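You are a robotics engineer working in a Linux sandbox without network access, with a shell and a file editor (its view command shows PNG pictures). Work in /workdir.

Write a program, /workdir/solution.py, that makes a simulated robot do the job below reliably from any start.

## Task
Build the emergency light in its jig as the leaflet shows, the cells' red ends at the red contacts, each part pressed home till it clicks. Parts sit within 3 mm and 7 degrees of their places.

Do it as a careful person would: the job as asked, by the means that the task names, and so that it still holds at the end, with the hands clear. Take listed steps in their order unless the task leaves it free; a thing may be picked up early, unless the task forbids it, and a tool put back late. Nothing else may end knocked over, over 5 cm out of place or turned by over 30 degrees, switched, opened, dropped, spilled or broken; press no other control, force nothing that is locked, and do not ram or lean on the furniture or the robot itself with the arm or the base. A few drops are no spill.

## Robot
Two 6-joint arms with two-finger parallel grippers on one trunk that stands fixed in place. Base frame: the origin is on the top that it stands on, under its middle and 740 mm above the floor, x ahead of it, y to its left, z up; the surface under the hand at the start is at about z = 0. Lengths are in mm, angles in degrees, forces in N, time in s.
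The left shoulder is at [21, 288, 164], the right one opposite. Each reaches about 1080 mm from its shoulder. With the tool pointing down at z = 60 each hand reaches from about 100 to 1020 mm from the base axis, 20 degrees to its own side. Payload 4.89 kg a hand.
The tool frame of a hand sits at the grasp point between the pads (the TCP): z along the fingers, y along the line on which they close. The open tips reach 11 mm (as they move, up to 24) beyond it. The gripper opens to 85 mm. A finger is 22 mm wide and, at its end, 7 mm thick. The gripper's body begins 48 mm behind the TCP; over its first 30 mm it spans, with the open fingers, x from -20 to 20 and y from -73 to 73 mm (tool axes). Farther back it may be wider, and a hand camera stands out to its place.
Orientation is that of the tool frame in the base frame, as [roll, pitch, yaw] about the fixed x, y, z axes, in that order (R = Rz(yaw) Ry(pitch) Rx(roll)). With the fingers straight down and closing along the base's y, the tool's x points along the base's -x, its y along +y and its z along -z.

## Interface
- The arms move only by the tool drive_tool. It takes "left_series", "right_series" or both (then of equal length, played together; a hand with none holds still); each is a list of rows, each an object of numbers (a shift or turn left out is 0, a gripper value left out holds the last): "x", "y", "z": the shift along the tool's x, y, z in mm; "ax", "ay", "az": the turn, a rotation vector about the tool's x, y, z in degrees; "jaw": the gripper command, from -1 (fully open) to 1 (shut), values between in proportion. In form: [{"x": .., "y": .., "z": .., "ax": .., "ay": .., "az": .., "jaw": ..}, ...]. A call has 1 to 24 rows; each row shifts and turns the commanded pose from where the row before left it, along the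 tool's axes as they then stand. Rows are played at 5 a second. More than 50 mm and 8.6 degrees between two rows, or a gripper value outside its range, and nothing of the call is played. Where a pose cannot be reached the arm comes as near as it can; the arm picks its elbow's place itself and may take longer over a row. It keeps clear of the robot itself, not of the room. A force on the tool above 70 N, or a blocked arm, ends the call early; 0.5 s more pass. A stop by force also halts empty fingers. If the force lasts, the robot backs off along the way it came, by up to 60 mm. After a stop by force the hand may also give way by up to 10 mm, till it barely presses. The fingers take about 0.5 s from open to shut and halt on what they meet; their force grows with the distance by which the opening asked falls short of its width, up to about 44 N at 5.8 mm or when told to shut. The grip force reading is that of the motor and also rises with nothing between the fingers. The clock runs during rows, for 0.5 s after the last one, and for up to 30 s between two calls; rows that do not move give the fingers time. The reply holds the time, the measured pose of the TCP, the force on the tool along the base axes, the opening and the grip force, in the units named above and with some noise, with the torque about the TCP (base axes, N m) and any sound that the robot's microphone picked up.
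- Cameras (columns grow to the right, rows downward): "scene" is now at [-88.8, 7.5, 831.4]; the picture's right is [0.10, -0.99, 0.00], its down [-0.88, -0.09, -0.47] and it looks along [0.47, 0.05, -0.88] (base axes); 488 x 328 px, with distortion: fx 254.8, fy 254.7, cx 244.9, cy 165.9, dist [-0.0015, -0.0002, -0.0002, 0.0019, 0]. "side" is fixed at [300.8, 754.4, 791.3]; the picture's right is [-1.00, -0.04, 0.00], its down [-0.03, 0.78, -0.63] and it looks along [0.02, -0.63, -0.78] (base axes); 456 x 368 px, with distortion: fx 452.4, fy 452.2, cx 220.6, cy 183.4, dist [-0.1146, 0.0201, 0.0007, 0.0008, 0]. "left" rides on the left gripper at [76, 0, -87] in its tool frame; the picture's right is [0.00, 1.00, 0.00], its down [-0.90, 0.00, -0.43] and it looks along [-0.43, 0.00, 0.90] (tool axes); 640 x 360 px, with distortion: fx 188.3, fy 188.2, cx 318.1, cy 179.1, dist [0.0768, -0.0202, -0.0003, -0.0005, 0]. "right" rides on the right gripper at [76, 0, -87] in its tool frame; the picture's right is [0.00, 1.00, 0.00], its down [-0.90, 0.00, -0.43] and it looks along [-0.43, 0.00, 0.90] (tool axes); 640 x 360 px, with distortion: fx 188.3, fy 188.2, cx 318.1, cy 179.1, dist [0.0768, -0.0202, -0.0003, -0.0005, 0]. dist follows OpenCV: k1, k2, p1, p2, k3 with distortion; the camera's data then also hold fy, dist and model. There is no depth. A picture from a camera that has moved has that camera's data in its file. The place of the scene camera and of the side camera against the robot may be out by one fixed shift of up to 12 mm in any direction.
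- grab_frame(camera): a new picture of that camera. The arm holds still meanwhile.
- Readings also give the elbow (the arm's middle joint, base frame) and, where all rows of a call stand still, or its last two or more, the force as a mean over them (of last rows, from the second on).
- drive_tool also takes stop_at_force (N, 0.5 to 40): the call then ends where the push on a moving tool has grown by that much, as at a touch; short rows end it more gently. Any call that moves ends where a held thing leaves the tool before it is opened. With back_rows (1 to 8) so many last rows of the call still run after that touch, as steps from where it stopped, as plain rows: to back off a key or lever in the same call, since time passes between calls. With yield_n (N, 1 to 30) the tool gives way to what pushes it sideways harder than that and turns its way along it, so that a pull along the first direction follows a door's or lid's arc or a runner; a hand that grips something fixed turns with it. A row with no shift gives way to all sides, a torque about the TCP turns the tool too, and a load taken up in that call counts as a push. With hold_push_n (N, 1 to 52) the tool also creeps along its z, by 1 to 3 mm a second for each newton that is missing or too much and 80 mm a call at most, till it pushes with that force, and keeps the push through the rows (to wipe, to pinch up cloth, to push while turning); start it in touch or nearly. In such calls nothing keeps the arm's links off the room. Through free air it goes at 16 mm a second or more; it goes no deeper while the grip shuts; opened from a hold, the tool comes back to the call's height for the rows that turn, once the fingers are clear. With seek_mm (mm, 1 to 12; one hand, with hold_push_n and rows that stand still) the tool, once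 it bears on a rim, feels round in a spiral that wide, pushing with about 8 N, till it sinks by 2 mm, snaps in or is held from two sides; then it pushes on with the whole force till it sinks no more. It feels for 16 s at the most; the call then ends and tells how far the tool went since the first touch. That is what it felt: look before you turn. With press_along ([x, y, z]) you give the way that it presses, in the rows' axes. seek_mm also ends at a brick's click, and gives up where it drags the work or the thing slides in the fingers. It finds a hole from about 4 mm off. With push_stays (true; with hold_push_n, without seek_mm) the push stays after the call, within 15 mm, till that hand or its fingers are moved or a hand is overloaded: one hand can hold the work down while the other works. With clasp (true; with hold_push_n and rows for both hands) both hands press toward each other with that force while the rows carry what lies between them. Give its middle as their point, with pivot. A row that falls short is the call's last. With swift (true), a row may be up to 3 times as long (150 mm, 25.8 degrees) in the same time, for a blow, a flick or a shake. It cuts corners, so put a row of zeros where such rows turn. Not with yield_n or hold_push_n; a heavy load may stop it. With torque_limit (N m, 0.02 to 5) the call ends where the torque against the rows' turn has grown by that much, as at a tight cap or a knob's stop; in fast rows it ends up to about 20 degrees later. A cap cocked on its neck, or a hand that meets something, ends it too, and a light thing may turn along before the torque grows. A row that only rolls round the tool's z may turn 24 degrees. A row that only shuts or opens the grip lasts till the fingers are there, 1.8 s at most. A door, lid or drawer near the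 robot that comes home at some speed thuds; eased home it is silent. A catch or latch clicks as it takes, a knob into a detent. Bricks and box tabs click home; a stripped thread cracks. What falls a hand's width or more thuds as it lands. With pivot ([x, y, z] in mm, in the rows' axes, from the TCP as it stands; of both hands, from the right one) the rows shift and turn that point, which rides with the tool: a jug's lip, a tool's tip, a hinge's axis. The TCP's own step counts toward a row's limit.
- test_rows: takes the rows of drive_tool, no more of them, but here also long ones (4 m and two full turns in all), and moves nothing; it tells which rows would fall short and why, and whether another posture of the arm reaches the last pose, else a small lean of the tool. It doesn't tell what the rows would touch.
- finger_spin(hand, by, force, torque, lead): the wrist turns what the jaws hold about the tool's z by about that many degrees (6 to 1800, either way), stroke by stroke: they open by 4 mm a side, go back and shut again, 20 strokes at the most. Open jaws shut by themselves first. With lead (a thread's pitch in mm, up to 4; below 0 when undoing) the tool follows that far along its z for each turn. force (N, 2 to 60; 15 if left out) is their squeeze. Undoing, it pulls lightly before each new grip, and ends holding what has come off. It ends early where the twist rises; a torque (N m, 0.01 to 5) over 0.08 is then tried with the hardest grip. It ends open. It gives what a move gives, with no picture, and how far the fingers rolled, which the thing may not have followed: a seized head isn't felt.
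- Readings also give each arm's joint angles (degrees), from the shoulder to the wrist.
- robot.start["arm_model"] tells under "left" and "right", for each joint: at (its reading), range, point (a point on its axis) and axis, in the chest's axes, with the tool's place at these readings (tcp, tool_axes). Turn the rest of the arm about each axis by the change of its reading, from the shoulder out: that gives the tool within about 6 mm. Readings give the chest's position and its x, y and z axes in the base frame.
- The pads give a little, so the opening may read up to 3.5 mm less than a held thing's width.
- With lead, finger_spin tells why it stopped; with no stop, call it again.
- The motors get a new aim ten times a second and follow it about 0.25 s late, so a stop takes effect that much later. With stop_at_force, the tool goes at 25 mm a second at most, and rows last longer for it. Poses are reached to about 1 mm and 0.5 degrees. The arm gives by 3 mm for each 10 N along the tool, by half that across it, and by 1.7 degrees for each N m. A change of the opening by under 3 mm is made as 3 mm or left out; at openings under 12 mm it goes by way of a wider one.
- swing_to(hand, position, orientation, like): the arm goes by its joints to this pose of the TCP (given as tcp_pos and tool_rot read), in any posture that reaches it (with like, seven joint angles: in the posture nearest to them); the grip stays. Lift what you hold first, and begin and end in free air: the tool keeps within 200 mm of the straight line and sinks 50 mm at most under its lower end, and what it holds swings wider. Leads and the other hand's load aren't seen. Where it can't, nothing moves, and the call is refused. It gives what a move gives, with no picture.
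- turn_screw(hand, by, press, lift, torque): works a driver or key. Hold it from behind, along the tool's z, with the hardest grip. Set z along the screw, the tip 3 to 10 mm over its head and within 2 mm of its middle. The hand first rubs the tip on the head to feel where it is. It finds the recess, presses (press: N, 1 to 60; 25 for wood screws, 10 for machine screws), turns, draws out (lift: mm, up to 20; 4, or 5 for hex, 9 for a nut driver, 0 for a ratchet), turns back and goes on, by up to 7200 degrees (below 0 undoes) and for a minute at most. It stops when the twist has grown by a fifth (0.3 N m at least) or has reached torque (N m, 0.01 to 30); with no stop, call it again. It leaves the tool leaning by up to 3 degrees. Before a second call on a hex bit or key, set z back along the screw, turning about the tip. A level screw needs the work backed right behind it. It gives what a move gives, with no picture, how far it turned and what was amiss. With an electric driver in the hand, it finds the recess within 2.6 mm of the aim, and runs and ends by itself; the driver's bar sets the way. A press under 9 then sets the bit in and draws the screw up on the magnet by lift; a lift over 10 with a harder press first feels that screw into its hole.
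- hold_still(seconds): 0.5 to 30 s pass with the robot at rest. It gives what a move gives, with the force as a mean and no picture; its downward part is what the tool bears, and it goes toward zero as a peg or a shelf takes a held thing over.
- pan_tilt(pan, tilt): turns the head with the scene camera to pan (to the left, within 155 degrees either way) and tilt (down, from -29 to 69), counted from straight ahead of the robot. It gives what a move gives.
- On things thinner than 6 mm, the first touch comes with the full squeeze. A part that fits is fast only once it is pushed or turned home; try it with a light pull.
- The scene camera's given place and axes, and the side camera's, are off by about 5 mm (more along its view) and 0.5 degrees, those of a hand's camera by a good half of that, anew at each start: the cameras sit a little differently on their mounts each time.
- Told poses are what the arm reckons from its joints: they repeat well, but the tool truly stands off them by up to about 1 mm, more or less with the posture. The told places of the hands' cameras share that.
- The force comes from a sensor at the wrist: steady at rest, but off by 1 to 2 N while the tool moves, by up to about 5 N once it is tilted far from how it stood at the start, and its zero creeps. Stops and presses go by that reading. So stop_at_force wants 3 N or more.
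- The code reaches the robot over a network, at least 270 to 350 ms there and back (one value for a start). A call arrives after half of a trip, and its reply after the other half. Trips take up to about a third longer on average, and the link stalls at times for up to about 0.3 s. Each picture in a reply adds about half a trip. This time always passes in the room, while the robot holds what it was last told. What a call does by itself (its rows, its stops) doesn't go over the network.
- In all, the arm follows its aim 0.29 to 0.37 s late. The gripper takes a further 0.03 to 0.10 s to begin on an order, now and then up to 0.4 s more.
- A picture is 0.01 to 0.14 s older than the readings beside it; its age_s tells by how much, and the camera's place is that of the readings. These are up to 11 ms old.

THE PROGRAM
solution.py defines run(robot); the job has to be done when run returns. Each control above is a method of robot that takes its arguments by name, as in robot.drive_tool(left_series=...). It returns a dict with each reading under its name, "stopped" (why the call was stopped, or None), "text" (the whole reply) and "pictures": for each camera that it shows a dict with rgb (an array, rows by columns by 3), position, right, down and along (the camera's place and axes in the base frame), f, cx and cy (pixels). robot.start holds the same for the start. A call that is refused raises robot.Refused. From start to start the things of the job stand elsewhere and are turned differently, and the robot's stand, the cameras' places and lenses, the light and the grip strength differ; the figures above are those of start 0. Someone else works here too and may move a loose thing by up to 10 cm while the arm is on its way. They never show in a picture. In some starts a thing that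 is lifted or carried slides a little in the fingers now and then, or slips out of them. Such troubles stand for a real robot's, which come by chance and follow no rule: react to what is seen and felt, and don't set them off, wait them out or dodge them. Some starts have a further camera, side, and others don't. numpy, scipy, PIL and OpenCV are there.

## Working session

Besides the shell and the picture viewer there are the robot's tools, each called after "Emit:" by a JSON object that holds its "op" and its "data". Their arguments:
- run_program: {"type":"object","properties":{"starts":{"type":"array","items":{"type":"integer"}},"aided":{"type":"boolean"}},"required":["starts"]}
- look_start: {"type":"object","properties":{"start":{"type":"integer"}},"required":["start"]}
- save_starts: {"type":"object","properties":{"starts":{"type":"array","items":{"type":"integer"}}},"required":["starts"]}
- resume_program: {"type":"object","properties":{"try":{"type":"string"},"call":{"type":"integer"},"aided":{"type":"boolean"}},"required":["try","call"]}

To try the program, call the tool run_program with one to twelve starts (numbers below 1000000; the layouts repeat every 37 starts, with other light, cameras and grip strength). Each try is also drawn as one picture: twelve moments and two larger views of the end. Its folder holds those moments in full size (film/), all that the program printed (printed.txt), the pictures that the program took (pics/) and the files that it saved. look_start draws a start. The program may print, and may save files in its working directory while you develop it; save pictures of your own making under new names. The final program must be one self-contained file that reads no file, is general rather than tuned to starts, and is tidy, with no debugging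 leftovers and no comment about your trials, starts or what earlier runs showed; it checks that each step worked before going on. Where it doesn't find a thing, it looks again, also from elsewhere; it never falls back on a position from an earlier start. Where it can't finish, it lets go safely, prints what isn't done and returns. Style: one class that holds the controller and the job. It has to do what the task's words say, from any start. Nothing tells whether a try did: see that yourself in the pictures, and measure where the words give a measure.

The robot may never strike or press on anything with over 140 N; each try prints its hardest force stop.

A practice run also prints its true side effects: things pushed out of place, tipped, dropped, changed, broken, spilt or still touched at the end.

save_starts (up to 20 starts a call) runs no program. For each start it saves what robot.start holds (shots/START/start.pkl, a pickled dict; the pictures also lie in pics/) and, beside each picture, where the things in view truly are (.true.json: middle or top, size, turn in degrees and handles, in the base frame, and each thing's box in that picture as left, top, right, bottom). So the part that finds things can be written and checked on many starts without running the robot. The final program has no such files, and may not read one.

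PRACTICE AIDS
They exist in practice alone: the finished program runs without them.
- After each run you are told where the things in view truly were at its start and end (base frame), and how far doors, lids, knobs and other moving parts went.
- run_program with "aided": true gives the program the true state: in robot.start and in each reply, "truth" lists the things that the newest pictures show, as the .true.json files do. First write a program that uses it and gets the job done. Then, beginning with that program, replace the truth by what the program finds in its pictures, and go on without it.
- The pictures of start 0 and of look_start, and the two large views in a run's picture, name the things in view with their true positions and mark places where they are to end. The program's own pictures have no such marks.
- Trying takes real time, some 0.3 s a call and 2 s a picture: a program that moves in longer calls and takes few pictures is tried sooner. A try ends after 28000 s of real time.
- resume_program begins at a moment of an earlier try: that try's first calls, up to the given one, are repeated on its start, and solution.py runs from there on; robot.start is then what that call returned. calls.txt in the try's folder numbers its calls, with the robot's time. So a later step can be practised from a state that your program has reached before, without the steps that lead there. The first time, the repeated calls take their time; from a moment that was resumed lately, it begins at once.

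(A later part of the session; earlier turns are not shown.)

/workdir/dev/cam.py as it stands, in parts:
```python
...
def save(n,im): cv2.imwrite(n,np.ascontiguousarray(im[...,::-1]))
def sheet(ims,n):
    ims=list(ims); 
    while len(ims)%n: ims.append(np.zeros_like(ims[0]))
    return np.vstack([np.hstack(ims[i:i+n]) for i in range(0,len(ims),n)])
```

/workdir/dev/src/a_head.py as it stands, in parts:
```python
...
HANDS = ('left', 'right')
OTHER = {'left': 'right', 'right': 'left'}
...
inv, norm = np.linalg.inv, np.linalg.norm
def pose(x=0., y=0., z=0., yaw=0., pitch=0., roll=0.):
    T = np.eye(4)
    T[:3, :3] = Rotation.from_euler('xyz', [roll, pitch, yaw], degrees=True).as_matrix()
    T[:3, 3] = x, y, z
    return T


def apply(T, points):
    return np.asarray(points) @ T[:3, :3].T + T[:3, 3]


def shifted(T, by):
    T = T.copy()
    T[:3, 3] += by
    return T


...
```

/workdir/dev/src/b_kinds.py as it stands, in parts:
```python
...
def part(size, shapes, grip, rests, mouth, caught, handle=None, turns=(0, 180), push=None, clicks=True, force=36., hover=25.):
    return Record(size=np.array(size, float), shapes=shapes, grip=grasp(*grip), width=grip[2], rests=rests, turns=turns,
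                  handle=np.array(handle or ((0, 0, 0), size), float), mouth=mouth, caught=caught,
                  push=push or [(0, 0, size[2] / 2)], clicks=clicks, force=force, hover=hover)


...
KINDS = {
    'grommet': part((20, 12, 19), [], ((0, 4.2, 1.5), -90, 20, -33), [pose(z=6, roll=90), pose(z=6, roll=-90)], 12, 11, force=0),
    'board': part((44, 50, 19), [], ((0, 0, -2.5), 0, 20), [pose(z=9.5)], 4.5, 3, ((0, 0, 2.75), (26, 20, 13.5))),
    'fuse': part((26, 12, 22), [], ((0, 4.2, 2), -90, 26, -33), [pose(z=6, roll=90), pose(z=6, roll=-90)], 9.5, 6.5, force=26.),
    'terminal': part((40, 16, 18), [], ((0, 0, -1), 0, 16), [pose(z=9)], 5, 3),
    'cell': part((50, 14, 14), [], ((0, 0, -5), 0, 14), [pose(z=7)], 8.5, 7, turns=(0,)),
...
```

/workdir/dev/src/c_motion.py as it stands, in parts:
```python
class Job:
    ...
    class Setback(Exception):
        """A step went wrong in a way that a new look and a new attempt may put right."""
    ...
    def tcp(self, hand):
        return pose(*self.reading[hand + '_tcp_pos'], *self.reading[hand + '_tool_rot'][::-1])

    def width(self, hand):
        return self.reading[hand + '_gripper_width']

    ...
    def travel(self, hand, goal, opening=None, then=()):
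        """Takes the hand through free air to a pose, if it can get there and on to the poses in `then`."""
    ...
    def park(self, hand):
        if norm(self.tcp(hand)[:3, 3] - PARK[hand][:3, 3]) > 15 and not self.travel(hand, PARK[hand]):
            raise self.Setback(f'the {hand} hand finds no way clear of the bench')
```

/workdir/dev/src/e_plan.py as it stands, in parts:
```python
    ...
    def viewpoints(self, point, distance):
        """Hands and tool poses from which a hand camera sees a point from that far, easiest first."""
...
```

```bash
cd /workdir/dev && cat > aided.py <<'E'


import pickle, time, traceback
def from_truth(t):
    n = t['name']; c = t['centre']; yaw = t['yaw']
    for key, name in [('grommet', 'grommet'), ('board', 'board'), ('red fuse', 'fuse'), ('terminal', 'terminal'), ('green cell', 'cell'), ('strip', 'strip'), ('cap', 'cap'), ('dome', 'dome'), ('cover', 'cover'), ('rest', 'rest'), ('stand', 'stand'), ('housing', 'housing'), ('leaflet', 'leaflet')]:
        if key in n: break
    else: return None, None
    if name in ('housing', 'leaflet'): return name, pose(c[0], c[1], 0, yaw + 90)
    if name == 'grommet' and t['tilt'] > 45: return name, pose(c[0], c[1], c[2], yaw + 90) @ pose(roll=90)
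    if name == 'fuse' and t['tilt'] > 45: return name, pose(c[0], c[1], c[2], yaw + 270) @ pose(roll=90)
    z = c[2] if abs(c[2] - KINDS[name].size[2] / 2) > 1 else KINDS[name].size[2] / 2
    return name, pose(c[0], c[1], z, yaw + 90, -t['tilt'] if name == 'cell' else 0)


class Aided(Job):
    n = 0
    def note(s, *a):
        with open('log.txt', 'a') as f: print(f"{s.reading['clock']:6.1f}", *a, file=f)
    def drive(s, hand, rows, **o):
        ok = super().drive(hand, rows, **o); r = s.reading
        extra = [l for l in r['text'].split('\n') if not l.startswith(('left_', 'right_', 'chest', 'head', 'clock', 'left joints', 'right joints', 'hardest'))]
        s.note('   ', hand[0], len(rows), r[hand + '_tcp_pos'], r[hand + '_tool_rot'], 'F', r[hand + '_force'], 'w', r[hand + '_gripper_width'], *[e[:200] for e in extra])
        return ok
    def snap(s, hand, tag, thing=None, seat=None):
        r = s.robot.grab_frame(camera=hand); s.n += 1
        pic = dict(r['pictures'][hand]); pic['png'] = cv2.imencode('.png', pic.pop('rgb'))[1]
        load = s.load and dict(hand=s.load.hand, held=s.load.held, name=s.load.thing.name)
        pickle.dump(dict(pic=pic, truth=r['truth'], hand=hand, tag=tag, tcp={k: s.tcp(k) for k in HANDS}, width={k: s.width(k) for k in HANDS}, base=s.base, load=load, seat=seat,
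                         thing=thing and (thing.name, thing.pose), things=[(t.name, t.pose, t.seated) for t in s.things], housing=s.housing), open(f'v{s.n:03d}_{tag}_{thing.name if thing else ""}.pkl', 'wb'))
        s.seen = [(*from_truth(t), t) for t in r['truth']]; s.note('look', s.n, tag)
        return s.seen
    def absorb(s):
        for name, T, t in s.seen:
            if name == 'housing': s.housing = T
            elif name == 'leaflet': s.leaflet = T
        for name in KINDS:
            seen = [T for n, T, t in s.seen if n == name]; mine = [t for t in s.things if t.name == name]
            pairs = sorted(((norm(t.pose[:3, 3] - T[:3, 3]), i, j) for i, t in enumerate(mine) for j, T in enumerate(seen)))
            ui, uj = set(), set(); need = {'cell': 3, 'grommet': 2, 'dome': 2}.get(name, 1)
            for d, i, j in pairs:
                if i in ui or j in uj or (d > 8 and len(mine) < need): continue
                ui.add(i); uj.add(j)
                if not mine[i].seated and not (s.load and s.load.thing is mine[i]):
                    if d > 4: s.note('MOVED', name, np.round(mine[i].pose[:3, 3]), np.round(seen[j][:3, 3])); mine[i].failed = set()
                    T = seen[j]
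                    if name in ('cap', 'dome'): T = shifted(mine[i].pose, T[:3, 3] - mine[i].pose[:3, 3])
                    elif name not in ('cell', 'grommet', 'fuse') and T[:3, 0] @ mine[i].pose[:3, 0] < 0: T = T @ pose(yaw=180)
                    mine[i].pose = T
            for j, T in enumerate(seen):
                if j not in uj: s.things.append(Record(name=name, pose=T, seated=False, failed=set(), attempts=0))
    def aim(s, point, distance, opening=None):
        for hand, T in s.viewpoints(np.array(point, float), distance)[:8]:
            s.park(OTHER[hand])
            if s.travel(hand, T, opening): return hand
    def survey(s):
        s.walls = [(pose(900), (1000, 4000, 560))]
        for hand in HANDS: s.park(hand)
        for hand in HANDS: s.snap(hand, 'park'); s.absorb()
        s.walls = [(s.housing @ pose(490), (200, 4000, 4000)), (s.housing @ pose(0, -700), (4000, 200, 4000))]
        for i, (x, y) in enumerate(((450, 300), (240, 350), (130, 130), (440, 30), (450, -300), (240, -350), (130, -130))):
            hand = s.aim((x, y, 0), 300, (85, 0, 40, 85, 85, 0, 40)[i])
            if hand: s.snap(hand, 'survey'); s.absorb()
            else: print('no view', x, y)
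        for y in (-90, 90):
            hand = s.aim(apply(s.housing, (0, y, 24)), 200, 85)
            if hand: s.snap(hand, 'housing'); s.absorb()
    def choose(s, name, place):
        things = [t for t in s.things if t.name == name and not t.seated]
        if not things: raise s.Setback('no ' + name)
        return min(things, key=lambda t: (t.attempts, norm(t.pose[:3, 3] - place)))
    def inspect(s, thing):
        hand = s.aim(thing.pose[:3, 3] * [1, 1, 2], 260 if thing.name in ('strip', 'cover') else 160)
        if not hand: print('no view of', thing.name, np.round(thing.pose[:3, 3])); return
        s.snap(hand, 'inspect', thing); s.absorb()
    def locate(s, thing, hand):
        before = thing.pose
        s.snap(hand, 'standoff', thing); s.absorb()
        if norm(before[:3, 3] - thing.pose[:3, 3]) > 8: raise s.Setback(f'the {thing.name} has moved')
    def sight_load(s, seat=None):
        L = s.load; s.snap(L.hand, 'hover' if seat is not None else 'aside', L.thing, seat); s.absorb()
        P = s.tcp(L.hand) @ L.held
        c = [(np.array(t['centre']), t) for n, T, t in s.seen if n == L.thing.name]
        if not c: return
        c, t = min(c, key=lambda c: norm(c[0] - P[:3, 3]))
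        d = s.tcp(L.hand)[:3, :3].T @ (c - P[:3, 3]); s.note('in hand', L.thing.name, np.round(d, 1), t['yaw'], t['tilt'])
        if norm(d) > 2: print('slide', L.thing.name, np.round(d, 1), t['yaw'], t['tilt']); L.held = pose(d[0], 0, d[2]) @ L.held
    def confirm(s, thing, seat, hand):
        s.snap(hand, 'done', thing, seat); P = s.housing @ seat
        c = [(np.array(t['centre']), t) for n, T, t in s.seen if n == thing.name]
        if not c: return True
        c, t = min(c, key=lambda c: norm(c[0] - P[:3, 3])); s.note('DONE', thing.name, np.round(c - P[:3, 3], 1), t['yaw'], t['tilt'], s.clicked)
        return norm(c - P[:3, 3]) < 3
    def take(s, thing, plan):
        ok = super().take(thing, plan); s.note('TAKE', thing.name, plan.key, plan.final, round(plan.cost), ok); return ok


def run(robot):
    job = Aided(robot); job.run(); job.note('cpu', time.process_time())
E
cat > build.sh <<'E'
#!/bin/bash
# usage: build.sh part... ; concatenates into solution.py
cd /workdir/dev
case $1 in
 aided) { cat src/a_head.py; echo; cat src/b_kinds.py; echo; cat src/c_motion.py; echo; cat src/e_plan.py src/f_job.py aided.py; } > ../solution.py;;
esac
python3 -m py_compile ../solution.py && wc -l ../solution.py
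E
chmod +x build.sh; ./build.sh aided; export OMP_NUM_THREADS=1; time python3 offline.py 0 6 20
```

```text
780 ../solution.py
0 grom:l33(t38)>l12 grom:l38(t38)>l14 boar:l8 fuse:l34(t20)>l18 term:l13 cell:r8 cell:r21 cell:r5 stri:l9 cap:l11 dome:r19 dome:xxxxxxxr35(t38)>r15 cove:l17 22s
6 grom:l23(t20)>l11 grom:l100 boar:l32(t20)>l10 fuse:l22 term:l16 cell:r10 cell:r6 cell:xr33(t20)>r14 stri:r9 cap:r41 dome:r41(t38)>l13 dome:r34(t38)>r15 cove:r13 19s
20 grom:xl23(t0)>l16 grom:xl34(t38)>l12 boar:l11 fuse:r21 term:l32(t38)>l13 cell:r19 cell:l37 cell:r14 stri:r9 cap:r6 dome:r65(t55)>l30 dome:xxxxxxxxr64(t55)>l32 cove:r15 32s
real	1m14.370s
user	1m12.709s
sys	0m0.644s
```

Emit:
{"op": "run_program", "data": {"starts": [0,6,25,32], "aided": true}}

```text
start 0: the program crashed; ended at 8 s after 6 calls; force stops 0; side effects: none; picture: runs/017_start0/film.png
truly, at the start (base frame, mm): white led strip middle [248.0, 4.0, 5.0], turned -93.0 degrees; green cell middle [472.0, -248.0, 13.0], turned -100.0 degrees; green cell middle [464.0, -289.0, 13.0], turned -100.0 degrees; green cell middle [319.0, -304.0, 7.0], turned 51.0 degrees; charger board middle [547.0, 290.0, 9.0], turned -92.0 degrees; red fuse middle [389.0, 218.0, 6.0], turned -172.0 degrees; terminal block middle [368.0, 287.0, 9.0], turned -162.0 degrees; cable grommet middle [311.0, 424.0, 6.0], turned -163.0 degrees; cable grommet middle [162.0, 176.0, 6.0], turned -149.0 degrees; opal dome middle [383.0, -272.0, 7.0], turned -133.0 degrees; opal dome middle [244.0, -364.0, 7.0], turned -70.0 degrees; pilot cap middle [176.0, -90.0, 7.0], turned 53.0 degrees; clear cover middle [489.0, 53.0, 17.0], turned -90.0 degrees; emergency light leaflet middle [641.0, 8.0, 133.0], turned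 -90.0 degrees; cell rest middle [464.0, -289.0, 6.0], turned -100.0 degrees; emergency light housing middle [350.0, 20.0, 21.0], turned -90.0 degrees
truly, at the end (base frame, mm): white led strip middle [248.0, 4.0, 5.0], turned -93.0 degrees; green cell middle [472.0, -248.0, 13.0], turned -100.0 degrees; green cell middle [464.0, -289.0, 13.0], turned -100.0 degrees; green cell middle [319.0, -304.0, 7.0], turned 51.0 degrees; charger board middle [547.0, 290.0, 9.0], turned -92.0 degrees; red fuse middle [389.0, 218.0, 6.0], turned -172.0 degrees; terminal block middle [368.0, 287.0, 9.0], turned -162.0 degrees; cable grommet middle [311.0, 424.0, 6.0], turned -163.0 degrees; cable grommet middle [162.0, 176.0, 6.0], turned -149.0 degrees; opal dome middle [383.0, -272.0, 7.0], turned -133.0 degrees; opal dome middle [244.0, -364.0, 7.0], turned -70.0 degrees; pilot cap middle [176.0, -90.0, 7.0], turned 53.0 degrees; clear cover middle [489.0, 53.0, 17.0], turned -90.0 degrees; cell rest middle [464.0, -289.0, 6.0], turned -100.0 degrees; fuse stand middle [345.0, 350.0, 6.0], turned -90.0 degrees
Traceback (most recent call last):
  File "solution.py", line 780, in run
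    job = Aided(robot); job.run(); job.note('cpu', time.process_time())
                        ~~~~~~~^^
  File "solution.py", line 674, in run
    self.survey()
    ~~~~~~~~~~~^^
  File "solution.py", line 741, in survey
    s.walls = [(s.housing @ pose(490), (200, 4000, 4000)), (s.housing @ pose(0, -700), (4000, 200, 4000))]
                ~~~~~~~~~~^~~~~~~~~~~
ValueError: matmul: Input operand 0 does not have enough dimensions (has 0, gufunc core with signature (n?,k),(k,m?)->(n?,m?) requires 1)

start 6: the program crashed; ended at 8 s after 6 calls; force stops 0; side effects: none; picture: runs/017_start6/film.png
truly, at the start (base frame, mm): white led strip middle [172.0, 84.0, 5.0], turned -108.0 degrees; green cell middle [455.0, -290.0, 7.0], turned -92.0 degrees; green cell middle [419.0, -217.0, 7.0], turned 66.0 degrees; green cell middle [266.0, -371.0, 13.0], turned -108.0 degrees; charger board middle [0.0, 208.0, 9.0], turned -102.0 degrees; red fuse middle [283.0, 344.0, 6.0], turned -166.0 degrees; terminal block middle [187.0, -157.0, 9.0], turned 133.0 degrees; cable grommet middle [67.0, 322.0, 6.0], turned -87.0 degrees; cable grommet middle [368.0, 289.0, 6.0], turned 110.0 degrees; opal dome middle [301.0, -459.0, 7.0], turned 167.0 degrees; opal dome middle [115.0, -203.0, 7.0], turned -138.0 degrees; pilot cap middle [72.0, -77.0, 7.0], turned -105.0 degrees; clear cover middle [419.0, -4.0, 17.0], turned -90.0 degrees; cell rest middle [278.0, -331.0, 6.0], turned -108.0 degrees; emergency light leaflet middle [573.0, -22.0, 133.0], turned -90.0 degrees; emergency light housing middle [300.0, -30.0, 21.0], turned -90.0 degrees
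truly, at the end (base frame, mm): white led strip middle [172.0, 84.0, 5.0], turned -108.0 degrees; green cell middle [455.0, -290.0, 7.0], turned -92.0 degrees; green cell middle [419.0, -217.0, 7.0], turned 66.0 degrees; green cell middle [266.0, -371.0, 13.0], turned -108.0 degrees; charger board middle [0.0, 208.0, 9.0], turned -102.0 degrees; red fuse middle [283.0, 344.0, 6.0], turned -166.0 degrees; terminal block middle [187.0, -157.0, 9.0], turned 133.0 degrees; cable grommet middle [67.0, 322.0, 6.0], turned -87.0 degrees; cable grommet middle [368.0, 289.0, 6.0], turned 110.0 degrees; opal dome middle [301.0, -459.0, 7.0], turned 167.0 degrees; opal dome middle [115.0, -203.0, 7.0], turned -138.0 degrees; pilot cap middle [72.0, -77.0, 7.0], turned -105.0 degrees; clear cover middle [419.0, -4.0, 17.0], turned -90.0 degrees; cell rest middle [278.0, -331.0, 6.0], turned -108.0 degrees
Traceback (most recent call last):
  File "solution.py", line 780, in run
    job = Aided(robot); job.run(); job.note('cpu', time.process_time())
                        ~~~~~~~^^
  File "solution.py", line 674, in run
    self.survey()
    ~~~~~~~~~~~^^
  File "solution.py", line 741, in survey
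    s.walls = [(s.housing @ pose(490), (200, 4000, 4000)), (s.housing @ pose(0, -700), (4000, 200, 4000))]
                ~~~~~~~~~~^~~~~~~~~~~
ValueError: matmul: Input operand 0 does not have enough dimensions (has 0, gufunc core with signature (n?,k),(k,m?)->(n?,m?) requires 1)

start 25: the program crashed; ended at 8 s after 6 calls; force stops 0; side effects: none; picture: runs/017_start25/film.png
truly, at the start (base frame, mm): white led strip middle [215.0, 98.0, 5.0], turned -94.0 degrees; green cell middle [287.0, -202.0, 7.0], turned -147.0 degrees; green cell middle [183.0, -224.0, 7.0], turned -120.0 degrees; green cell middle [264.0, -318.0, 7.0], turned 78.0 degrees; charger board middle [310.0, 418.0, 9.0], turned 113.0 degrees; red fuse middle [163.0, 367.0, 6.0], turned -11.0 degrees; terminal block middle [414.0, 302.0, 9.0], turned -117.0 degrees; cable grommet middle [314.0, 265.0, 6.0], turned 50.0 degrees; cable grommet middle [133.0, -63.0, 6.0], turned 92.0 degrees; opal dome middle [509.0, -245.0, 7.0], turned 78.0 degrees; opal dome middle [457.0, -296.0, 7.0], turned -93.0 degrees; clear cover middle [474.0, -33.0, 17.0], turned -92.0 degrees; emergency light leaflet middle [641.0, 22.0, 133.0], turned -88.0 degrees; cell rest middle [380.0, -265.0, 6.0], turned -90.0 degrees; emergency light housing middle [350.0, 20.0, 21.0], turned -90.0 degrees; fuse stand middle [345.0, 350.0, 6.0], turned -90.0 degrees
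truly, at the end (base frame, mm): white led strip middle [215.0, 98.0, 5.0], turned -94.0 degrees; green cell middle [287.0, -202.0, 7.0], turned -147.0 degrees; green cell middle [183.0, -224.0, 7.0], turned -120.0 degrees; green cell middle [264.0, -318.0, 7.0], turned 78.0 degrees; charger board middle [310.0, 418.0, 9.0], turned 113.0 degrees; red fuse middle [163.0, 367.0, 6.0], turned -11.0 degrees; terminal block middle [414.0, 302.0, 9.0], turned -117.0 degrees; cable grommet middle [314.0, 265.0, 6.0], turned 50.0 degrees; cable grommet middle [133.0, -63.0, 6.0], turned 92.0 degrees; opal dome middle [509.0, -245.0, 7.0], turned 78.0 degrees; opal dome middle [457.0, -296.0, 7.0], turned -93.0 degrees; clear cover middle [474.0, -33.0, 17.0], turned -92.0 degrees; cell rest middle [380.0, -265.0, 6.0], turned -90.0 degrees; fuse stand middle [345.0, 350.0, 6.0], turned -90.0 degrees
Traceback (most recent call last):
  File "solution.py", line 780, in run
    job = Aided(robot); job.run(); job.note('cpu', time.process_time())
                        ~~~~~~~^^
  File "solution.py", line 674, in run
    self.survey()
    ~~~~~~~~~~~^^
  File "solution.py", line 741, in survey
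    s.walls = [(s.housing @ pose(490), (200, 4000, 4000)), (s.housing @ pose(0, -700), (4000, 200, 4000))]
                ~~~~~~~~~~^~~~~~~~~~~
ValueError: matmul: Input operand 0 does not have enough dimensions (has 0, gufunc core with signature (n?,k),(k,m?)->(n?,m?) requires 1)

start 32: the program crashed; ended at 7 s after 6 calls; force stops 0; side effects: none; picture: runs/017_start32/film.png
truly, at the start (base frame, mm): white led strip middle [167.0, 76.0, 5.0], turned -120.0 degrees; green cell middle [472.0, -213.0, 7.0], turned -100.0 degrees; green cell middle [523.0, -252.0, 7.0], turned 87.0 degrees; green cell middle [454.0, -322.0, 7.0], turned 171.0 degrees; charger board middle [531.0, 318.0, 9.0], turned 108.0 degrees; red fuse middle [296.0, 221.0, 6.0], turned -26.0 degrees; terminal block middle [157.0, 343.0, 9.0], turned 160.0 degrees; cable grommet middle [279.0, 404.0, 6.0], turned -149.0 degrees; cable grommet middle [430.0, 237.0, 6.0], turned -142.0 degrees; opal dome middle [143.0, -155.0, 7.0], turned 23.0 degrees; opal dome middle [245.0, -144.0, 7.0], turned -17.0 degrees; clear cover middle [467.0, -14.0, 17.0], turned -81.0 degrees; emergency light leaflet middle [644.0, 40.0, 133.0], turned -90.0 degrees; fuse stand middle [345.0, 350.0, 6.0], turned -90.0 degrees; emergency light housing middle [350.0, 20.0, 21.0], turned -90.0 degrees; cell rest middle [380.0, -265.0, 6.0], turned -90.0 degrees
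truly, at the end (base frame, mm): white led strip middle [167.0, 76.0, 5.0], turned -120.0 degrees; green cell middle [472.0, -213.0, 7.0], turned -100.0 degrees; green cell middle [523.0, -252.0, 7.0], turned 87.0 degrees; green cell middle [454.0, -322.0, 7.0], turned 171.0 degrees; charger board middle [531.0, 318.0, 9.0], turned 108.0 degrees; red fuse middle [296.0, 221.0, 6.0], turned -26.0 degrees; terminal block middle [157.0, 343.0, 9.0], turned 160.0 degrees; cable grommet middle [279.0, 404.0, 6.0], turned -149.0 degrees; cable grommet middle [430.0, 237.0, 6.0], turned -142.0 degrees; opal dome middle [143.0, -155.0, 7.0], turned 23.0 degrees; opal dome middle [245.0, -144.0, 7.0], turned -17.0 degrees; pilot cap middle [196.0, -85.0, 7.0], turned 0.0 degrees; clear cover middle [467.0, -14.0, 17.0], turned -81.0 degrees; cell rest middle [380.0, -265.0, 6.0], turned -90.0 degrees; fuse stand middle [345.0, 350.0, 6.0], turned -90.0 degrees
Traceback (most recent call last):
  File "solution.py", line 780, in run
    job = Aided(robot); job.run(); job.note('cpu', time.process_time())
                        ~~~~~~~^^
  File "solution.py", line 674, in run
    self.survey()
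    ~~~~~~~~~~~^^
  File "solution.py", line 741, in survey
    s.walls = [(s.housing @ pose(490), (200, 4000, 4000)), (s.housing @ pose(0, -700), (4000, 200, 4000))]
                ~~~~~~~~~~^~~~~~~~~~~
ValueError: matmul: Input operand 0 does not have enough dimensions (has 0, gufunc core with signature (n?,k),(k,m?)->(n?,m?) requires 1)
```

```bash
cd /workdir/dev && cat > ds.py <<'E'
import pickle, glob, cv2, numpy as np
def rec(f):
    d = pickle.load(open(f, 'rb')); p = d['pic']; p['rgb'] = cv2.imdecode(p.pop('png'), 1); d['file'] = f; return d
def recs(pat): return [rec(f) for f in sorted(glob.glob('/workdir/runs/' + pat + '.pkl'))]
E
python3 - <<'E'
from ds import *; from cam import *
R=recs('017_start0/v*')+recs('017_start6/v*')
for d in R: print([t['name'] for t in d['truth']])
save('/workdir/pics/a.png',sheet([d['pic']['rgb'] for d in R],2))
E
cat ../runs/017_start0/log.txt
```

```text
['white led strip', 'green cell', 'green cell', 'green cell', 'charger board', 'red fuse', 'terminal block', 'cable grommet', 'cable grommet', 'opal dome', 'opal dome', 'pilot cap', 'clear cover', 'cell rest', 'fuse stand']
['white led strip', 'green cell', 'green cell', 'green cell', 'charger board', 'red fuse', 'terminal block', 'cable grommet', 'cable grommet', 'opal dome', 'opal dome', 'pilot cap', 'clear cover', 'cell rest', 'fuse stand']
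['white led strip', 'green cell', 'green cell', 'green cell', 'charger board', 'red fuse', 'terminal block', 'cable grommet', 'cable grommet', 'opal dome', 'opal dome', 'pilot cap', 'clear cover', 'cell rest']
['white led strip', 'green cell', 'green cell', 'green cell', 'charger board', 'red fuse', 'terminal block', 'cable grommet', 'cable grommet', 'opal dome', 'opal dome', 'pilot cap', 'clear cover', 'cell rest']
   3.1     l 10 [419.9, 400.1, 429.3] [-179.9, 0.0, 180.0] F [-0.5, -0.6, 0.1] w 85.1
   6.7     r 11 [399.0, -286.3, 430.6] [-179.8, 0.1, -180.0] F [0.4, -0.1, 0.1] w 85.1
   6.7 look 1 park
   6.7 look 2 park
```

View /workdir/pics/a.png

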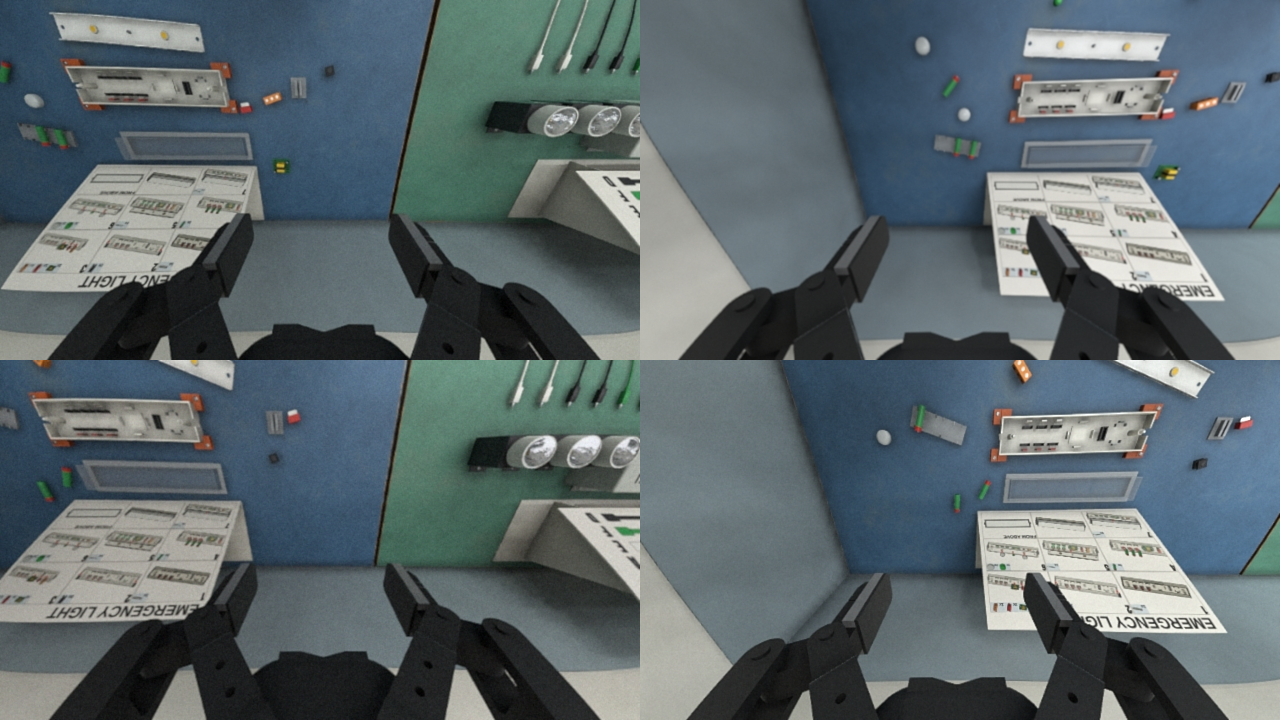

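```bash
cd /workdir/dev && python3 - <<'E'
import pickle,numpy as np
from scipy.spatial.transform import Rotation as Ro
from cam import *
for s in range(0,37,3):
    st=pickle.load(open(f'../shots/{s}/start.pkl','rb'))
    for h in ('left','right'):
        p=st['pictures'][h]; R=Ro.from_euler('xyz',st[h+'_tool_rot'],degrees=True).as_matrix()
        print(s,h,np.round(R.T@(p['position']-st[h+'_tcp_pos']),1),np.round(R.T@p['along'],3),np.round(R.T@p['right'],3),p['f'],p['cx'],p['cy'],p['dist'],p['rgb'].shape)
    print('   ',{k:(v['rgb'].shape,v['f']) for k,v in st['pictures'].items() if k in('scene','side')})
E
```

```text
0 left [ 76.1  -0.1 -87.5] [-0.43  -0.001  0.903] [0.    1.    0.001] 188.3 318.1 179.1 [ 0.0768 -0.0202 -0.0003 -0.0005  0.    ] (360, 640, 3)
0 right [ 74.7  -0.3 -87.5] [-0.43  -0.001  0.903] [0.001 1.    0.001] 188.3 318.1 179.1 [ 0.0768 -0.0202 -0.0003 -0.0005  0.    ] (360, 640, 3)
    {'scene': ((328, 488, 3), 254.8), 'side': ((368, 456, 3), 452.4)}
3 left [ 76.   -0.1 -87.4] [-0.432 -0.     0.902] [0.001 1.    0.   ] 188.3 318.1 179.1 [ 0.0768 -0.0202 -0.0003 -0.0005  0.    ] (360, 640, 3)
3 right [ 75.2  -0.  -87.5] [-0.432  0.     0.902] [-0.  1. -0.] 188.3 318.1 179.1 [ 0.0768 -0.0202 -0.0003 -0.0005  0.    ] (360, 640, 3)
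    {'scene': ((328, 488, 3), 232.7), 'side': ((368, 456, 3), 372.6)}
6 left [ 76.1  -0.2 -87.6] [-0.43  -0.001  0.903] [0.    1.    0.001] 188.3 318.1 179.1 [ 0.0768 -0.0202 -0.0003 -0.0005  0.    ] (360, 640, 3)
6 right [ 75.1  -0.3 -87.6] [-0.43   0.     0.903] [0.001 1.    0.   ] 188.3 318.1 179.1 [ 0.0768 -0.0202 -0.0003 -0.0005  0.    ] (360, 640, 3)
    {'scene': ((328, 488, 3), 240.1), 'side': ((368, 456, 3), 404.6)}
9 left [ 76.   -0.2 -87.5] [-0.429  0.001  0.903] [-0.     1.    -0.001] 188.3 318.1 179.1 [ 0.0768 -0.0202 -0.0003 -0.0005  0.    ] (360, 640, 3)
9 right [ 74.9  -0.1 -87.1] [-0.43   0.002  0.903] [ 0.001  1.    -0.001] 188.3 318.1 179.1 [ 0.0768 -0.0202 -0.0003 -0.0005  0.    ] (360, 640, 3)
    {'scene': ((328, 488, 3), 195.8), 'side': ((368, 456, 3), 352.9)}
12 left [ 76.3   0.1 -87.4] [-0.432 -0.001  0.902] [-0.     1.     0.001] 188.3 318.1 179.1 [ 0.0768 -0.0202 -0.0003 -0.0005  0.    ] (360, 640, 3)
12 right [ 75.3  -0.  -87.7] [-0.432 -0.001  0.902] [-0.001  1.     0.001] 188.3 318.1 179.1 [ 0.0768 -0.0202 -0.0003 -0.0005  0.    ] (360, 640, 3)
    {'scene': ((328, 488, 3), 192.3), 'side': ((368, 456, 3), 448.7)}
15 left [ 76.2  -0.1 -87.6] [-0.429  0.001  0.904] [ 0.     1.    -0.001] 188.3 318.1 179.1 [ 0.0768 -0.0202 -0.0003 -0.0005  0.    ] (360, 640, 3)
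15 right [ 74.9  -0.2 -87.4] [-0.429  0.001  0.903] [ 0.     1.    -0.001] 188.3 318.1 179.1 [ 0.0768 -0.0202 -0.0003 -0.0005  0.    ] (360, 640, 3)
    {'scene': ((328, 488, 3), 203.5), 'side': ((368, 456, 3), 360.4)}
18 left [ 76.2  -0.2 -87.5] [-0.43   0.     0.903] [0.001 1.    0.   ] 188.3 318.1 179.1 [ 0.0768 -0.0202 -0.0003 -0.0005  0.    ] (360, 640, 3)
18 right [ 75.2  -0.1 -87.7] [-0.431  0.     0.902] [-0.  1. -0.] 188.3 318.1 179.1 [ 0.0768 -0.0202 -0.0003 -0.0005  0.    ] (360, 640, 3)
    {'scene': ((328, 488, 3), 221.7), 'side': ((368, 456, 3), 387.4)}
21 left [ 76.   -0.1 -87.5] [-0.431  0.001  0.902] [ 0.001  1.    -0.   ] 188.3 318.1 179.1 [ 0.0768 -0.0202 -0.0003 -0.0005  0.    ] (360, 640, 3)
21 right [ 75.   -0.3 -87.4] [-0.43   0.001  0.903] [ 0.001  1.    -0.001] 188.3 318.1 179.1 [ 0.0768 -0.0202 -0.0003 -0.0005  0.    ] (360, 640, 3)
    {'scene': ((328, 488, 3), 209.5), 'side': ((368, 456, 3), 443.2)}
24 left [ 76.6  -0.1 -87.1] [-0.431 -0.     0.902] [-0.  1.  0.] 188.3 318.1 179.1 [ 0.0768 -0.0202 -0.0003 -0.0005  0.    ] (360, 640, 3)
24 right [ 75.1  -0.5 -87.6] [-0.431 -0.001  0.902] [0.    1.    0.001] 188.3 318.1 179.1 [ 0.0768 -0.0202 -0.0003 -0.0005  0.    ] (360, 640, 3)
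    {'scene': ((328, 488, 3), 212.4), 'side': ((368, 456, 3), 349.2)}
27 left [ 75.9   0.  -87.5] [-0.43   0.     0.903] [ 0.  1. -0.] 188.3 318.1 179.1 [ 0.0768 -0.0202 -0.0003 -0.0005  0.    ] (360, 640, 3)
27 right [ 75.4  -0.  -87.3] [-0.431  0.     0.903] [-0.  1. -0.] 188.3 318.1 179.1 [ 0.0768 -0.0202 -0.0003 -0.0005  0.    ] (360, 640, 3)
    {'scene': ((328, 488, 3), 216.2), 'side': ((368, 456, 3), 459.5)}
30 left [ 76.1  -0.1 -87.4] [-0.43  -0.     0.903] [-0.001  1.    -0.   ] 188.3 318.1 179.1 [ 0.0768 -0.0202 -0.0003 -0.0005  0.    ] (360, 640, 3)
30 right [ 74.8  -0.1 -87.5] [-0.43   0.     0.903] [-0.001  1.    -0.001] 188.3 318.1 179.1 [ 0.0768 -0.0202 -0.0003 -0.0005  0.    ] (360, 640, 3)
    {'scene': ((328, 488, 3), 194.9), 'side': ((368, 456, 3), 459.5)}
33 left [ 76.1  -0.1 -87.7] [-0.43   0.001  0.903] [ 0.001  1.    -0.   ] 188.3 318.1 179.1 [ 0.0768 -0.0202 -0.0003 -0.0005  0.    ] (360, 640, 3)
33 right [ 74.8   0.2 -87.6] [-0.43  -0.     0.903] [0. 1. 0.] 188.3 318.1 179.1 [ 0.0768 -0.0202 -0.0003 -0.0005  0.    ] (360, 640, 3)
    {'scene': ((328, 488, 3), 206.4), 'side': ((368, 456, 3), 418.9)}
36 left [ 76.2  -0.1 -87.9] [-0.431 -0.     0.902] [0. 1. 0.] 188.3 318.1 179.1 [ 0.0768 -0.0202 -0.0003 -0.0005  0.    ] (360, 640, 3)
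36 right [ 75.   -0.2 -87.5] [-0.432 -0.001  0.902] [0.001 1.    0.001] 188.3 318.1 179.1 [ 0.0768 -0.0202 -0.0003 -0.0005  0.    ] (360, 640, 3)
    {'scene': ((328, 488, 3), 212.4), 'side': ((368, 456, 3), 420.8)}
```

```bash
cd /workdir/dev && python3 - <<'E'
s=open('aided.py').read()
s=s.replace("""        s.walls = [(pose(900), (1000, 4000, 560))]
""","""        s.walls = [(pose(900), (1000, 4000, 560))]
        s.seen = [(*from_truth(t), t) for t in s.robot.start['truth']]; s.absorb()
""")
s=s.replace("""        s.walls = [(s.housing @ pose(490)""","""        if s.housing is None:
            stand = [t for t in s.things if t.name == 'stand'][0].pose; s.housing = pose(stand[0, 3] + 5, stand[1, 3] - 330)
        s.walls = [(s.housing @ pose(490)""")
open('aided.py','w').write(s)
E
./build.sh aided
```

```text
783 ../solution.py
```

Emit:
{"op": "run_program", "data": {"starts": [0,6,25], "aided": true}}

```text
start 0: the program ran to its end; ended at 738 s after 465 calls; force stops 0; side effects: none; picture: runs/018_start0/film.png
truly, at the start (base frame, mm): white led strip middle [248.0, 4.0, 5.0], turned -93.0 degrees; green cell middle [472.0, -248.0, 13.0], turned -100.0 degrees; green cell middle [464.0, -289.0, 13.0], turned -100.0 degrees; green cell middle [319.0, -304.0, 7.0], turned 51.0 degrees; charger board middle [547.0, 290.0, 9.0], turned -92.0 degrees; red fuse middle [389.0, 218.0, 6.0], turned -172.0 degrees; terminal block middle [368.0, 287.0, 9.0], turned -162.0 degrees; cable grommet middle [311.0, 424.0, 6.0], turned -163.0 degrees; cable grommet middle [162.0, 176.0, 6.0], turned -149.0 degrees; opal dome middle [383.0, -272.0, 7.0], turned -133.0 degrees; opal dome middle [244.0, -364.0, 7.0], turned -70.0 degrees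; pilot cap middle [176.0, -90.0, 7.0], turned 53.0 degrees; clear cover middle [489.0, 53.0, 17.0], turned -90.0 degrees; emergency light leaflet middle [641.0, 8.0, 133.0], turned -90.0 degrees; cell rest middle [464.0, -289.0, 6.0], turned -100.0 degrees; emergency light housing middle [350.0, 20.0, 21.0], turned -90.0 degrees
truly, at the end (base frame, mm): white led strip middle [351.0, 20.0, 37.0], turned -90.0 degrees; green cell middle [351.0, -15.0, 15.0], turned -90.0 degrees; green cell middle [351.0, -79.0, 15.0], turned -90.0 degrees; green cell middle [351.0, -47.0, 15.0], turned -90.0 degrees; charger board middle [351.0, 42.0, 17.0], turned 90.0 degrees; red fuse middle [351.0, 92.0, 16.0], turned 90.0 degrees; terminal block middle [351.0, 126.0, 13.0], turned -90.0 degrees; cable grommet middle [351.0, -138.0, 15.0], turned 90.0 degrees; cable grommet middle [351.0, 179.0, 15.0], turned -89.0 degrees; opal dome middle [351.0, 90.0, 41.0], turned -149.0 degrees; opal dome middle [351.0, -50.0, 41.0], turned -60.0 degrees; pilot cap middle [351.0, 20.0, 41.0], turned 121.0 degrees; clear cover middle [351.0, 20.0, 37.0], turned -90.0 degrees; cell rest middle [465.0, -288.0, 6.0], turned -100.0 degrees; fuse stand middle [345.0, 350.0, 6.0], turned -90.0 degrees
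Trying again: the fingers met something beside the board.
Trying again: the fingers met something beside the board.
The emergency light is built.

start 6: the program ran to its end; ended at 315 s after 457 calls; force stops 0; side effects: em grommet0 is still touched; picture: runs/018_start6/film.png
truly, at the start (base frame, mm): white led strip middle [172.0, 84.0, 5.0], turned -108.0 degrees; green cell middle [455.0, -290.0, 7.0], turned -92.0 degrees; green cell middle [419.0, -217.0, 7.0], turned 66.0 degrees; green cell middle [266.0, -371.0, 13.0], turned -108.0 degrees; charger board middle [0.0, 208.0, 9.0], turned -102.0 degrees; red fuse middle [283.0, 344.0, 6.0], turned -166.0 degrees; terminal block middle [187.0, -157.0, 9.0], turned 133.0 degrees; cable grommet middle [67.0, 322.0, 6.0], turned -87.0 degrees; cable grommet middle [368.0, 289.0, 6.0], turned 110.0 degrees; opal dome middle [301.0, -459.0, 7.0], turned 167.0 degrees; opal dome middle [115.0, -203.0, 7.0], turned -138.0 degrees; pilot cap middle [72.0, -77.0, 7.0], turned -105.0 degrees; clear cover middle [419.0, -4.0, 17.0], turned -90.0 degrees; cell rest middle [278.0, -331.0, 6.0], turned -108.0 degrees; emergency light leaflet middle [573.0, -22.0, 133.0], turned -90.0 degrees; emergency light housing middle [300.0, -30.0, 21.0], turned -90.0 degrees
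truly, at the end (base frame, mm): white led strip middle [172.0, 84.0, 5.0], turned -108.0 degrees; green cell middle [455.0, -290.0, 7.0], turned -92.0 degrees; green cell middle [419.0, -217.0, 7.0], turned 66.0 degrees; green cell middle [266.0, -371.0, 13.0], turned -108.0 degrees; charger board middle [0.0, 208.0, 9.0], turned -102.0 degrees; red fuse middle [283.0, 344.0, 6.0], turned -166.0 degrees; terminal block middle [187.0, -157.0, 9.0], turned 133.0 degrees; cable grommet middle [68.0, 322.0, 16.0], turned 108.0 degrees; cable grommet middle [301.0, 129.0, 15.0], turned -90.0 degrees; opal dome middle [301.0, -459.0, 7.0], turned 167.0 degrees; opal dome middle [115.0, -203.0, 7.0], turned -138.0 degrees; pilot cap middle [72.0, -77.0, 7.0], turned -105.0 degrees; clear cover middle [419.0, -4.0, 17.0], turned -90.0 degrees; fuse stand middle [295.0, 300.0, 6.0], turned -90.0 degrees; emergency light housing middle [300.0, -30.0, 21.0], turned -90.0 degrees; cell rest middle [278.0, -331.0, 6.0], turned -108.0 degrees
no view of grommet [ 67. 322.   6.]
Trying again: the left hand finds no way to the seat of the grommet.
Trying again: there is no place to put the grommet down.
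Trying again: there is no place to put the grommet down.
Trying again: there is no place to put the grommet down.
Trying again: there is no place to put the grommet down.
Trying again: there is no place to put the grommet down.
Trying again: there is no place to put the grommet down.
Stopped: the grommet could not be fitted. Not fitted: grommet, board, fuse, terminal, cell, cell, cell, strip, cap, dome, dome, cover.
While clearing the hands: there is no place to put the grommet down.
While clearing the hands: the left hand finds no way clear of the bench.

start 25: the program ran to its end; ended at 269 s after 163 calls; force stops 0; side effects: none; picture: runs/018_start25/film.png
truly, at the start (base frame, mm): white led strip middle [215.0, 98.0, 5.0], turned -94.0 degrees; green cell middle [287.0, -202.0, 7.0], turned -147.0 degrees; green cell middle [183.0, -224.0, 7.0], turned -120.0 degrees; green cell middle [264.0, -318.0, 7.0], turned 78.0 degrees; charger board middle [310.0, 418.0, 9.0], turned 113.0 degrees; red fuse middle [163.0, 367.0, 6.0], turned -11.0 degrees; terminal block middle [414.0, 302.0, 9.0], turned -117.0 degrees; cable grommet middle [314.0, 265.0, 6.0], turned 50.0 degrees; cable grommet middle [133.0, -63.0, 6.0], turned 92.0 degrees; opal dome middle [509.0, -245.0, 7.0], turned 78.0 degrees; opal dome middle [457.0, -296.0, 7.0], turned -93.0 degrees; clear cover middle [474.0, -33.0, 17.0], turned -92.0 degrees; emergency light leaflet middle [641.0, 22.0, 133.0], turned -88.0 degrees; cell rest middle [380.0, -265.0, 6.0], turned -90.0 degrees; emergency light housing middle [350.0, 20.0, 21.0], turned -90.0 degrees; fuse stand middle [345.0, 350.0, 6.0], turned -90.0 degrees
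truly, at the end (base frame, mm): white led strip middle [215.0, 98.0, 5.0], turned -94.0 degrees; green cell middle [287.0, -202.0, 7.0], turned -147.0 degrees; green cell middle [183.0, -224.0, 7.0], turned -120.0 degrees; green cell middle [264.0, -318.0, 7.0], turned 78.0 degrees; charger board middle [310.0, 418.0, 9.0], turned 113.0 degrees; red fuse middle [163.0, 367.0, 6.0], turned -11.0 degrees; terminal block middle [414.0, 302.0, 9.0], turned -117.0 degrees; cable grommet middle [360.0, 198.0, 6.0], turned 107.0 degrees; cable grommet middle [351.0, 178.0, 15.0], turned -91.0 degrees; opal dome middle [509.0, -245.0, 7.0], turned 78.0 degrees; opal dome middle [457.0, -296.0, 7.0], turned -93.0 degrees; clear cover middle [474.0, -33.0, 17.0], turned -92.0 degrees; cell rest middle [380.0, -265.0, 6.0], turned -90.0 degrees; fuse stand middle [345.0, 350.0, 6.0], turned -90.0 degrees
Trying again: the fingers did not close on the grommet.
slide grommet [ 1.4 -0.4  2.9] -90.0 1
Trying again: the grommet is not home.
Trying again: no hand can take the grommet.
Trying again: no hand can take the grommet.
Trying again: no hand can take the grommet.
Trying again: no hand can take the grommet.
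Trying again: no hand can take the grommet.
Trying again: no hand can take the grommet.
Trying again: no hand can take the grommet.
Trying again: no hand can take the grommet.
Stopped: the grommet could not be fitted. Not fitted: grommet, board, fuse, terminal, cell, cell, cell, strip, cap, dome, dome, cover.
```

```bash
cd /workdir/runs; grep -v '^ *[0-9.]* *[lr] ' 018_start0/log.txt | grep -v look | cut -c1-140; grep -n -B3 -A3 'stopped' 018_start0/log.txt | grep -A8 -B8 '54[0-9]\.' | cut -c1-170 | head -50
```

```text
  59.6 TAKE grommet ('left', 2, 180, 0, 38) False 33 True
  63.5 in hand grommet [ 0.1 -0.4 -0.4] 142.0 90
  86.7 TAKE grommet ('left', 0, 0) True 12 True
  94.8 in hand grommet [0.7 0.1 0.6] -90.0 0
 116.2 DONE grommet [ 1.  -0.8  0.5] -89.0 0 True
 133.6 TAKE grommet ('left', 2, 180, 0, 38) False 38 True
 137.4 in hand grommet [ 0.1  0.1 -0.3] 90.0 90
 161.6 TAKE grommet ('left', 0, 0) True 14 True
 167.9 in hand grommet [ 0.9  0.1 -0.9] 90.0 1
 189.6 DONE grommet [0.  0.8 0.5] 90.0 0 True
 194.8 MOVED cover [489.  53.  17.] [469. -45.  17.]
 252.3 TAKE board ('right', 180, 0) True 43 True
 261.9 in hand board [ 0.  -0.   0.9] 90.0 0
 273.2 DONE board [ 0.  -1.   0.5] 90.0 0 True
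 293.4 TAKE fuse ('left', 2, 0, 0, 0) False 24 True
 297.9 in hand fuse [ 0.3 -0.1  0. ] -160.0 90
 319.7 TAKE fuse ('left', 0, 0) True 15 True
 327.6 in hand fuse [-0.2 -0.3 -0.6] 90.0 0
 340.4 DONE fuse [0.  0.  0.5] 90.0 0 True
 356.7 TAKE terminal ('left', 0, 0) True 13 True
 362.1 in hand terminal [ 0.2 -0.2 -0.2] -90.0 0
 373.4 DONE terminal [0. 2. 0.] -90.0 0 True
 390.3 TAKE cell ('right', 0, 0) True 8 True
 394.0 in hand cell [ 0.4 -0.2 -0.4] -89.0 10
 407.0 DONE cell [0. 0. 0.] -90.0 10 True
 422.7 TAKE cell ('right', 180, 0) True 21 True
 431.9 in hand cell [-0.2  0.2 -0.1] -90.0 1
 443.3 DONE cell [-1.  1.  0.] -90.0 1 True
 460.0 TAKE cell ('right', 0, 0) True 7 True
 463.9 in hand cell [-0.3 -0.4  1.2] -87.0 19
 476.8 DONE cell [0. 1. 0.] -90.0 11 True
 496.9 TAKE strip ('left', 180, 0) True 9 True
 499.9 in hand strip [-0.   0.1  0.4] -91.0 1
 504.9 in hand strip [ 0.1 -0.1 -0.1] -91.0 1
 540.7 DONE strip [ 0.  -1.   0.5] -90.0 0 False
 567.2 TAKE cap ('left', 0, 150) True 11 True
 571.0 in hand cap [0.2 0.3 0.2] 121.0 0
 581.0 DONE cap [0.  0.  0.5] 121.0 0 True
 599.8 TAKE dome ('right', 0, 60) True 19 True
 603.9 in hand dome [ 0.4  0.6 -0.5] -150.0 1
 615.5 DONE dome [1. 0. 0.] -149.0 0 True
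 625.3 TAKE dome ('left', 180, 90) True 35 False
 625.3 TAKE dome ('left', 180, 60) True 36 False
 625.3 TAKE dome ('left', 180, 30) True 37 False
 625.3 TAKE dome ('left', 180, 0) True 38 False
 625.3 TAKE dome ('left', 0, 150) True 39 False
 625.3 TAKE dome ('left', 0, 60) True 40 False
 625.3 TAKE dome ('left', 0, 120) True 41 False
 648.1 TAKE dome ('right', 0, 90, 0, 38) False 35 True
 651.2 in hand dome [ 0.3  0.2 -0.4] -60.0 0
 673.1 TAKE dome ('right', 180, 150) True 15 True
 676.2 in hand dome [-0.3  0.3  0. ] -60.0 1
 703.5 DONE dome [1. 0. 0.] -61.0 0 True
 717.7 TAKE cover ('right', 0, 0) True 18 True
 721.3 in hand cover [ 0.2 -0.1 -0.4] -90.0 1
 733.6 DONE cover [0. 0. 0.] -90.0 0 True
 737.9 cpu 26.931462957
97- 175.3     l 6 [349.9, -103.0, 79.6] [-179.9, 33.0, 90.2] F [-0.2, 1.8, -1.4] w 25.9
98- 179.4     l 14 [349.8, -138.5, 79.4] [-179.9, 0.1, 180.0] F [-0.2, 0.5, -0.7] w 0.0
99- 181.0     l 3 [349.9, -138.5, 64.1] [-179.9, 0.1, 179.9] F [-1.1, 0.5, -0.3] w 0.0
100: 183.6     l 10 [350.1, -138.6, 48.9] [-180.0, -0.1, 179.9] F [-0.1, 0.5, -0.3] w 0.0 stopped in row 9 (left hand): the force on the tool changed by as much as was as
101- 185.1     l 3 [350.6, -139.1, 48.5] [-180.0, 0.0, 180.0] F [-2.0, 3.7, 13.1] w 0.0
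102- 186.6     l 3 [350.5, -138.8, 47.6] [-180.0, 0.1, 179.9] F [-2.6, 7.7, 24.6] w 0.0 heard: snap
103- 187.7     l 1 [350.0, -139.0, 47.6] [-180.0, 0.0, 179.9] F [0.2, 0.7, 3.2] w 0.0
--
110- 197.1     l 2 [546.6, 289.3, 73.2] [-179.8, 0.2, 178.3] F [-0.6, 0.2, -0.5] w 32.0
111- 197.1 look 27 standoff
112- 199.2     l 4 [547.4, 289.6, 46.5] [179.7, 0.1, 177.8] F [-0.5, -0.1, -0.3] w 32.0
113: 201.1     l 5 [547.6, 290.2, 34.7] [180.0, 0.1, 177.9] F [-0.1, 0.7, 0.6] w 32.0 stopped in row 5 (left hand): the force on the tool changed by as much as was asked;
114- 203.2     l 6 [547.3, 290.1, 77.0] [179.9, 0.1, 177.9] F [-0.3, -0.4, -0.8] w 32.0
115- 205.0     l 2 [590.4, 290.4, 83.1] [179.9, -5.1, -179.9] F [0.0, 0.1, -0.3] w 32.0
116- 205.0 look 28 inspect
--
118- 215.4     r 21 [546.5, 290.0, 72.7] [-179.8, -0.1, 177.9] F [-0.2, 0.4, 0.6] w 32.0
119- 215.4 look 29 standoff
120- 217.6     r 4 [547.6, 290.2, 47.4] [179.6, -0.2, 178.4] F [-0.1, 0.5, 0.5] w 32.0
121: 219.6     r 6 [547.2, 290.0, 34.3] [-179.9, -0.1, 177.8] F [-0.2, 0.1, 0.2] w 32.0 stopped in row 6 (right hand): the force on the tool changed by as much as was ask
122- 221.7     r 5 [547.0, 289.9, 76.7] [-179.9, -0.1, 177.8] F [-0.2, 0.3, -0.3] w 32.0
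123- 227.3     r 21 [400.4, -286.5, 429.8] [-179.9, -0.1, 179.9] F [0.6, 0.9, -0.6] w 32.0
124- 230.8     l 11 [589.8, 290.5, 83.8] [180.0, -4.8, 179.8] F [0.3, 0.5, -0.8] w 32.0
--
135- 261.9 look 32 hover
136- 261.9 in hand board [ 0.  -0.   0.9] 90.0 0
137- 263.9     r 3 [350.7, 42.4, 45.0] [179.9, -0.2, 180.0] F [-0.2, 0.4, 0.3] w 20.0
138: 265.6     r 6 [350.3, 42.1, 38.5] [-180.0, -0.2, 180.0] F [-0.4, 0.5, 0.7] w 20.0 stopped in row 5 (right hand): the force on the tool changed by as much as was aske
139- 267.2     r 3 [351.2, 42.2, 38.1] [179.8, -0.1, 180.0] F [-2.3, 0.1, 14.9] w 20.0
```

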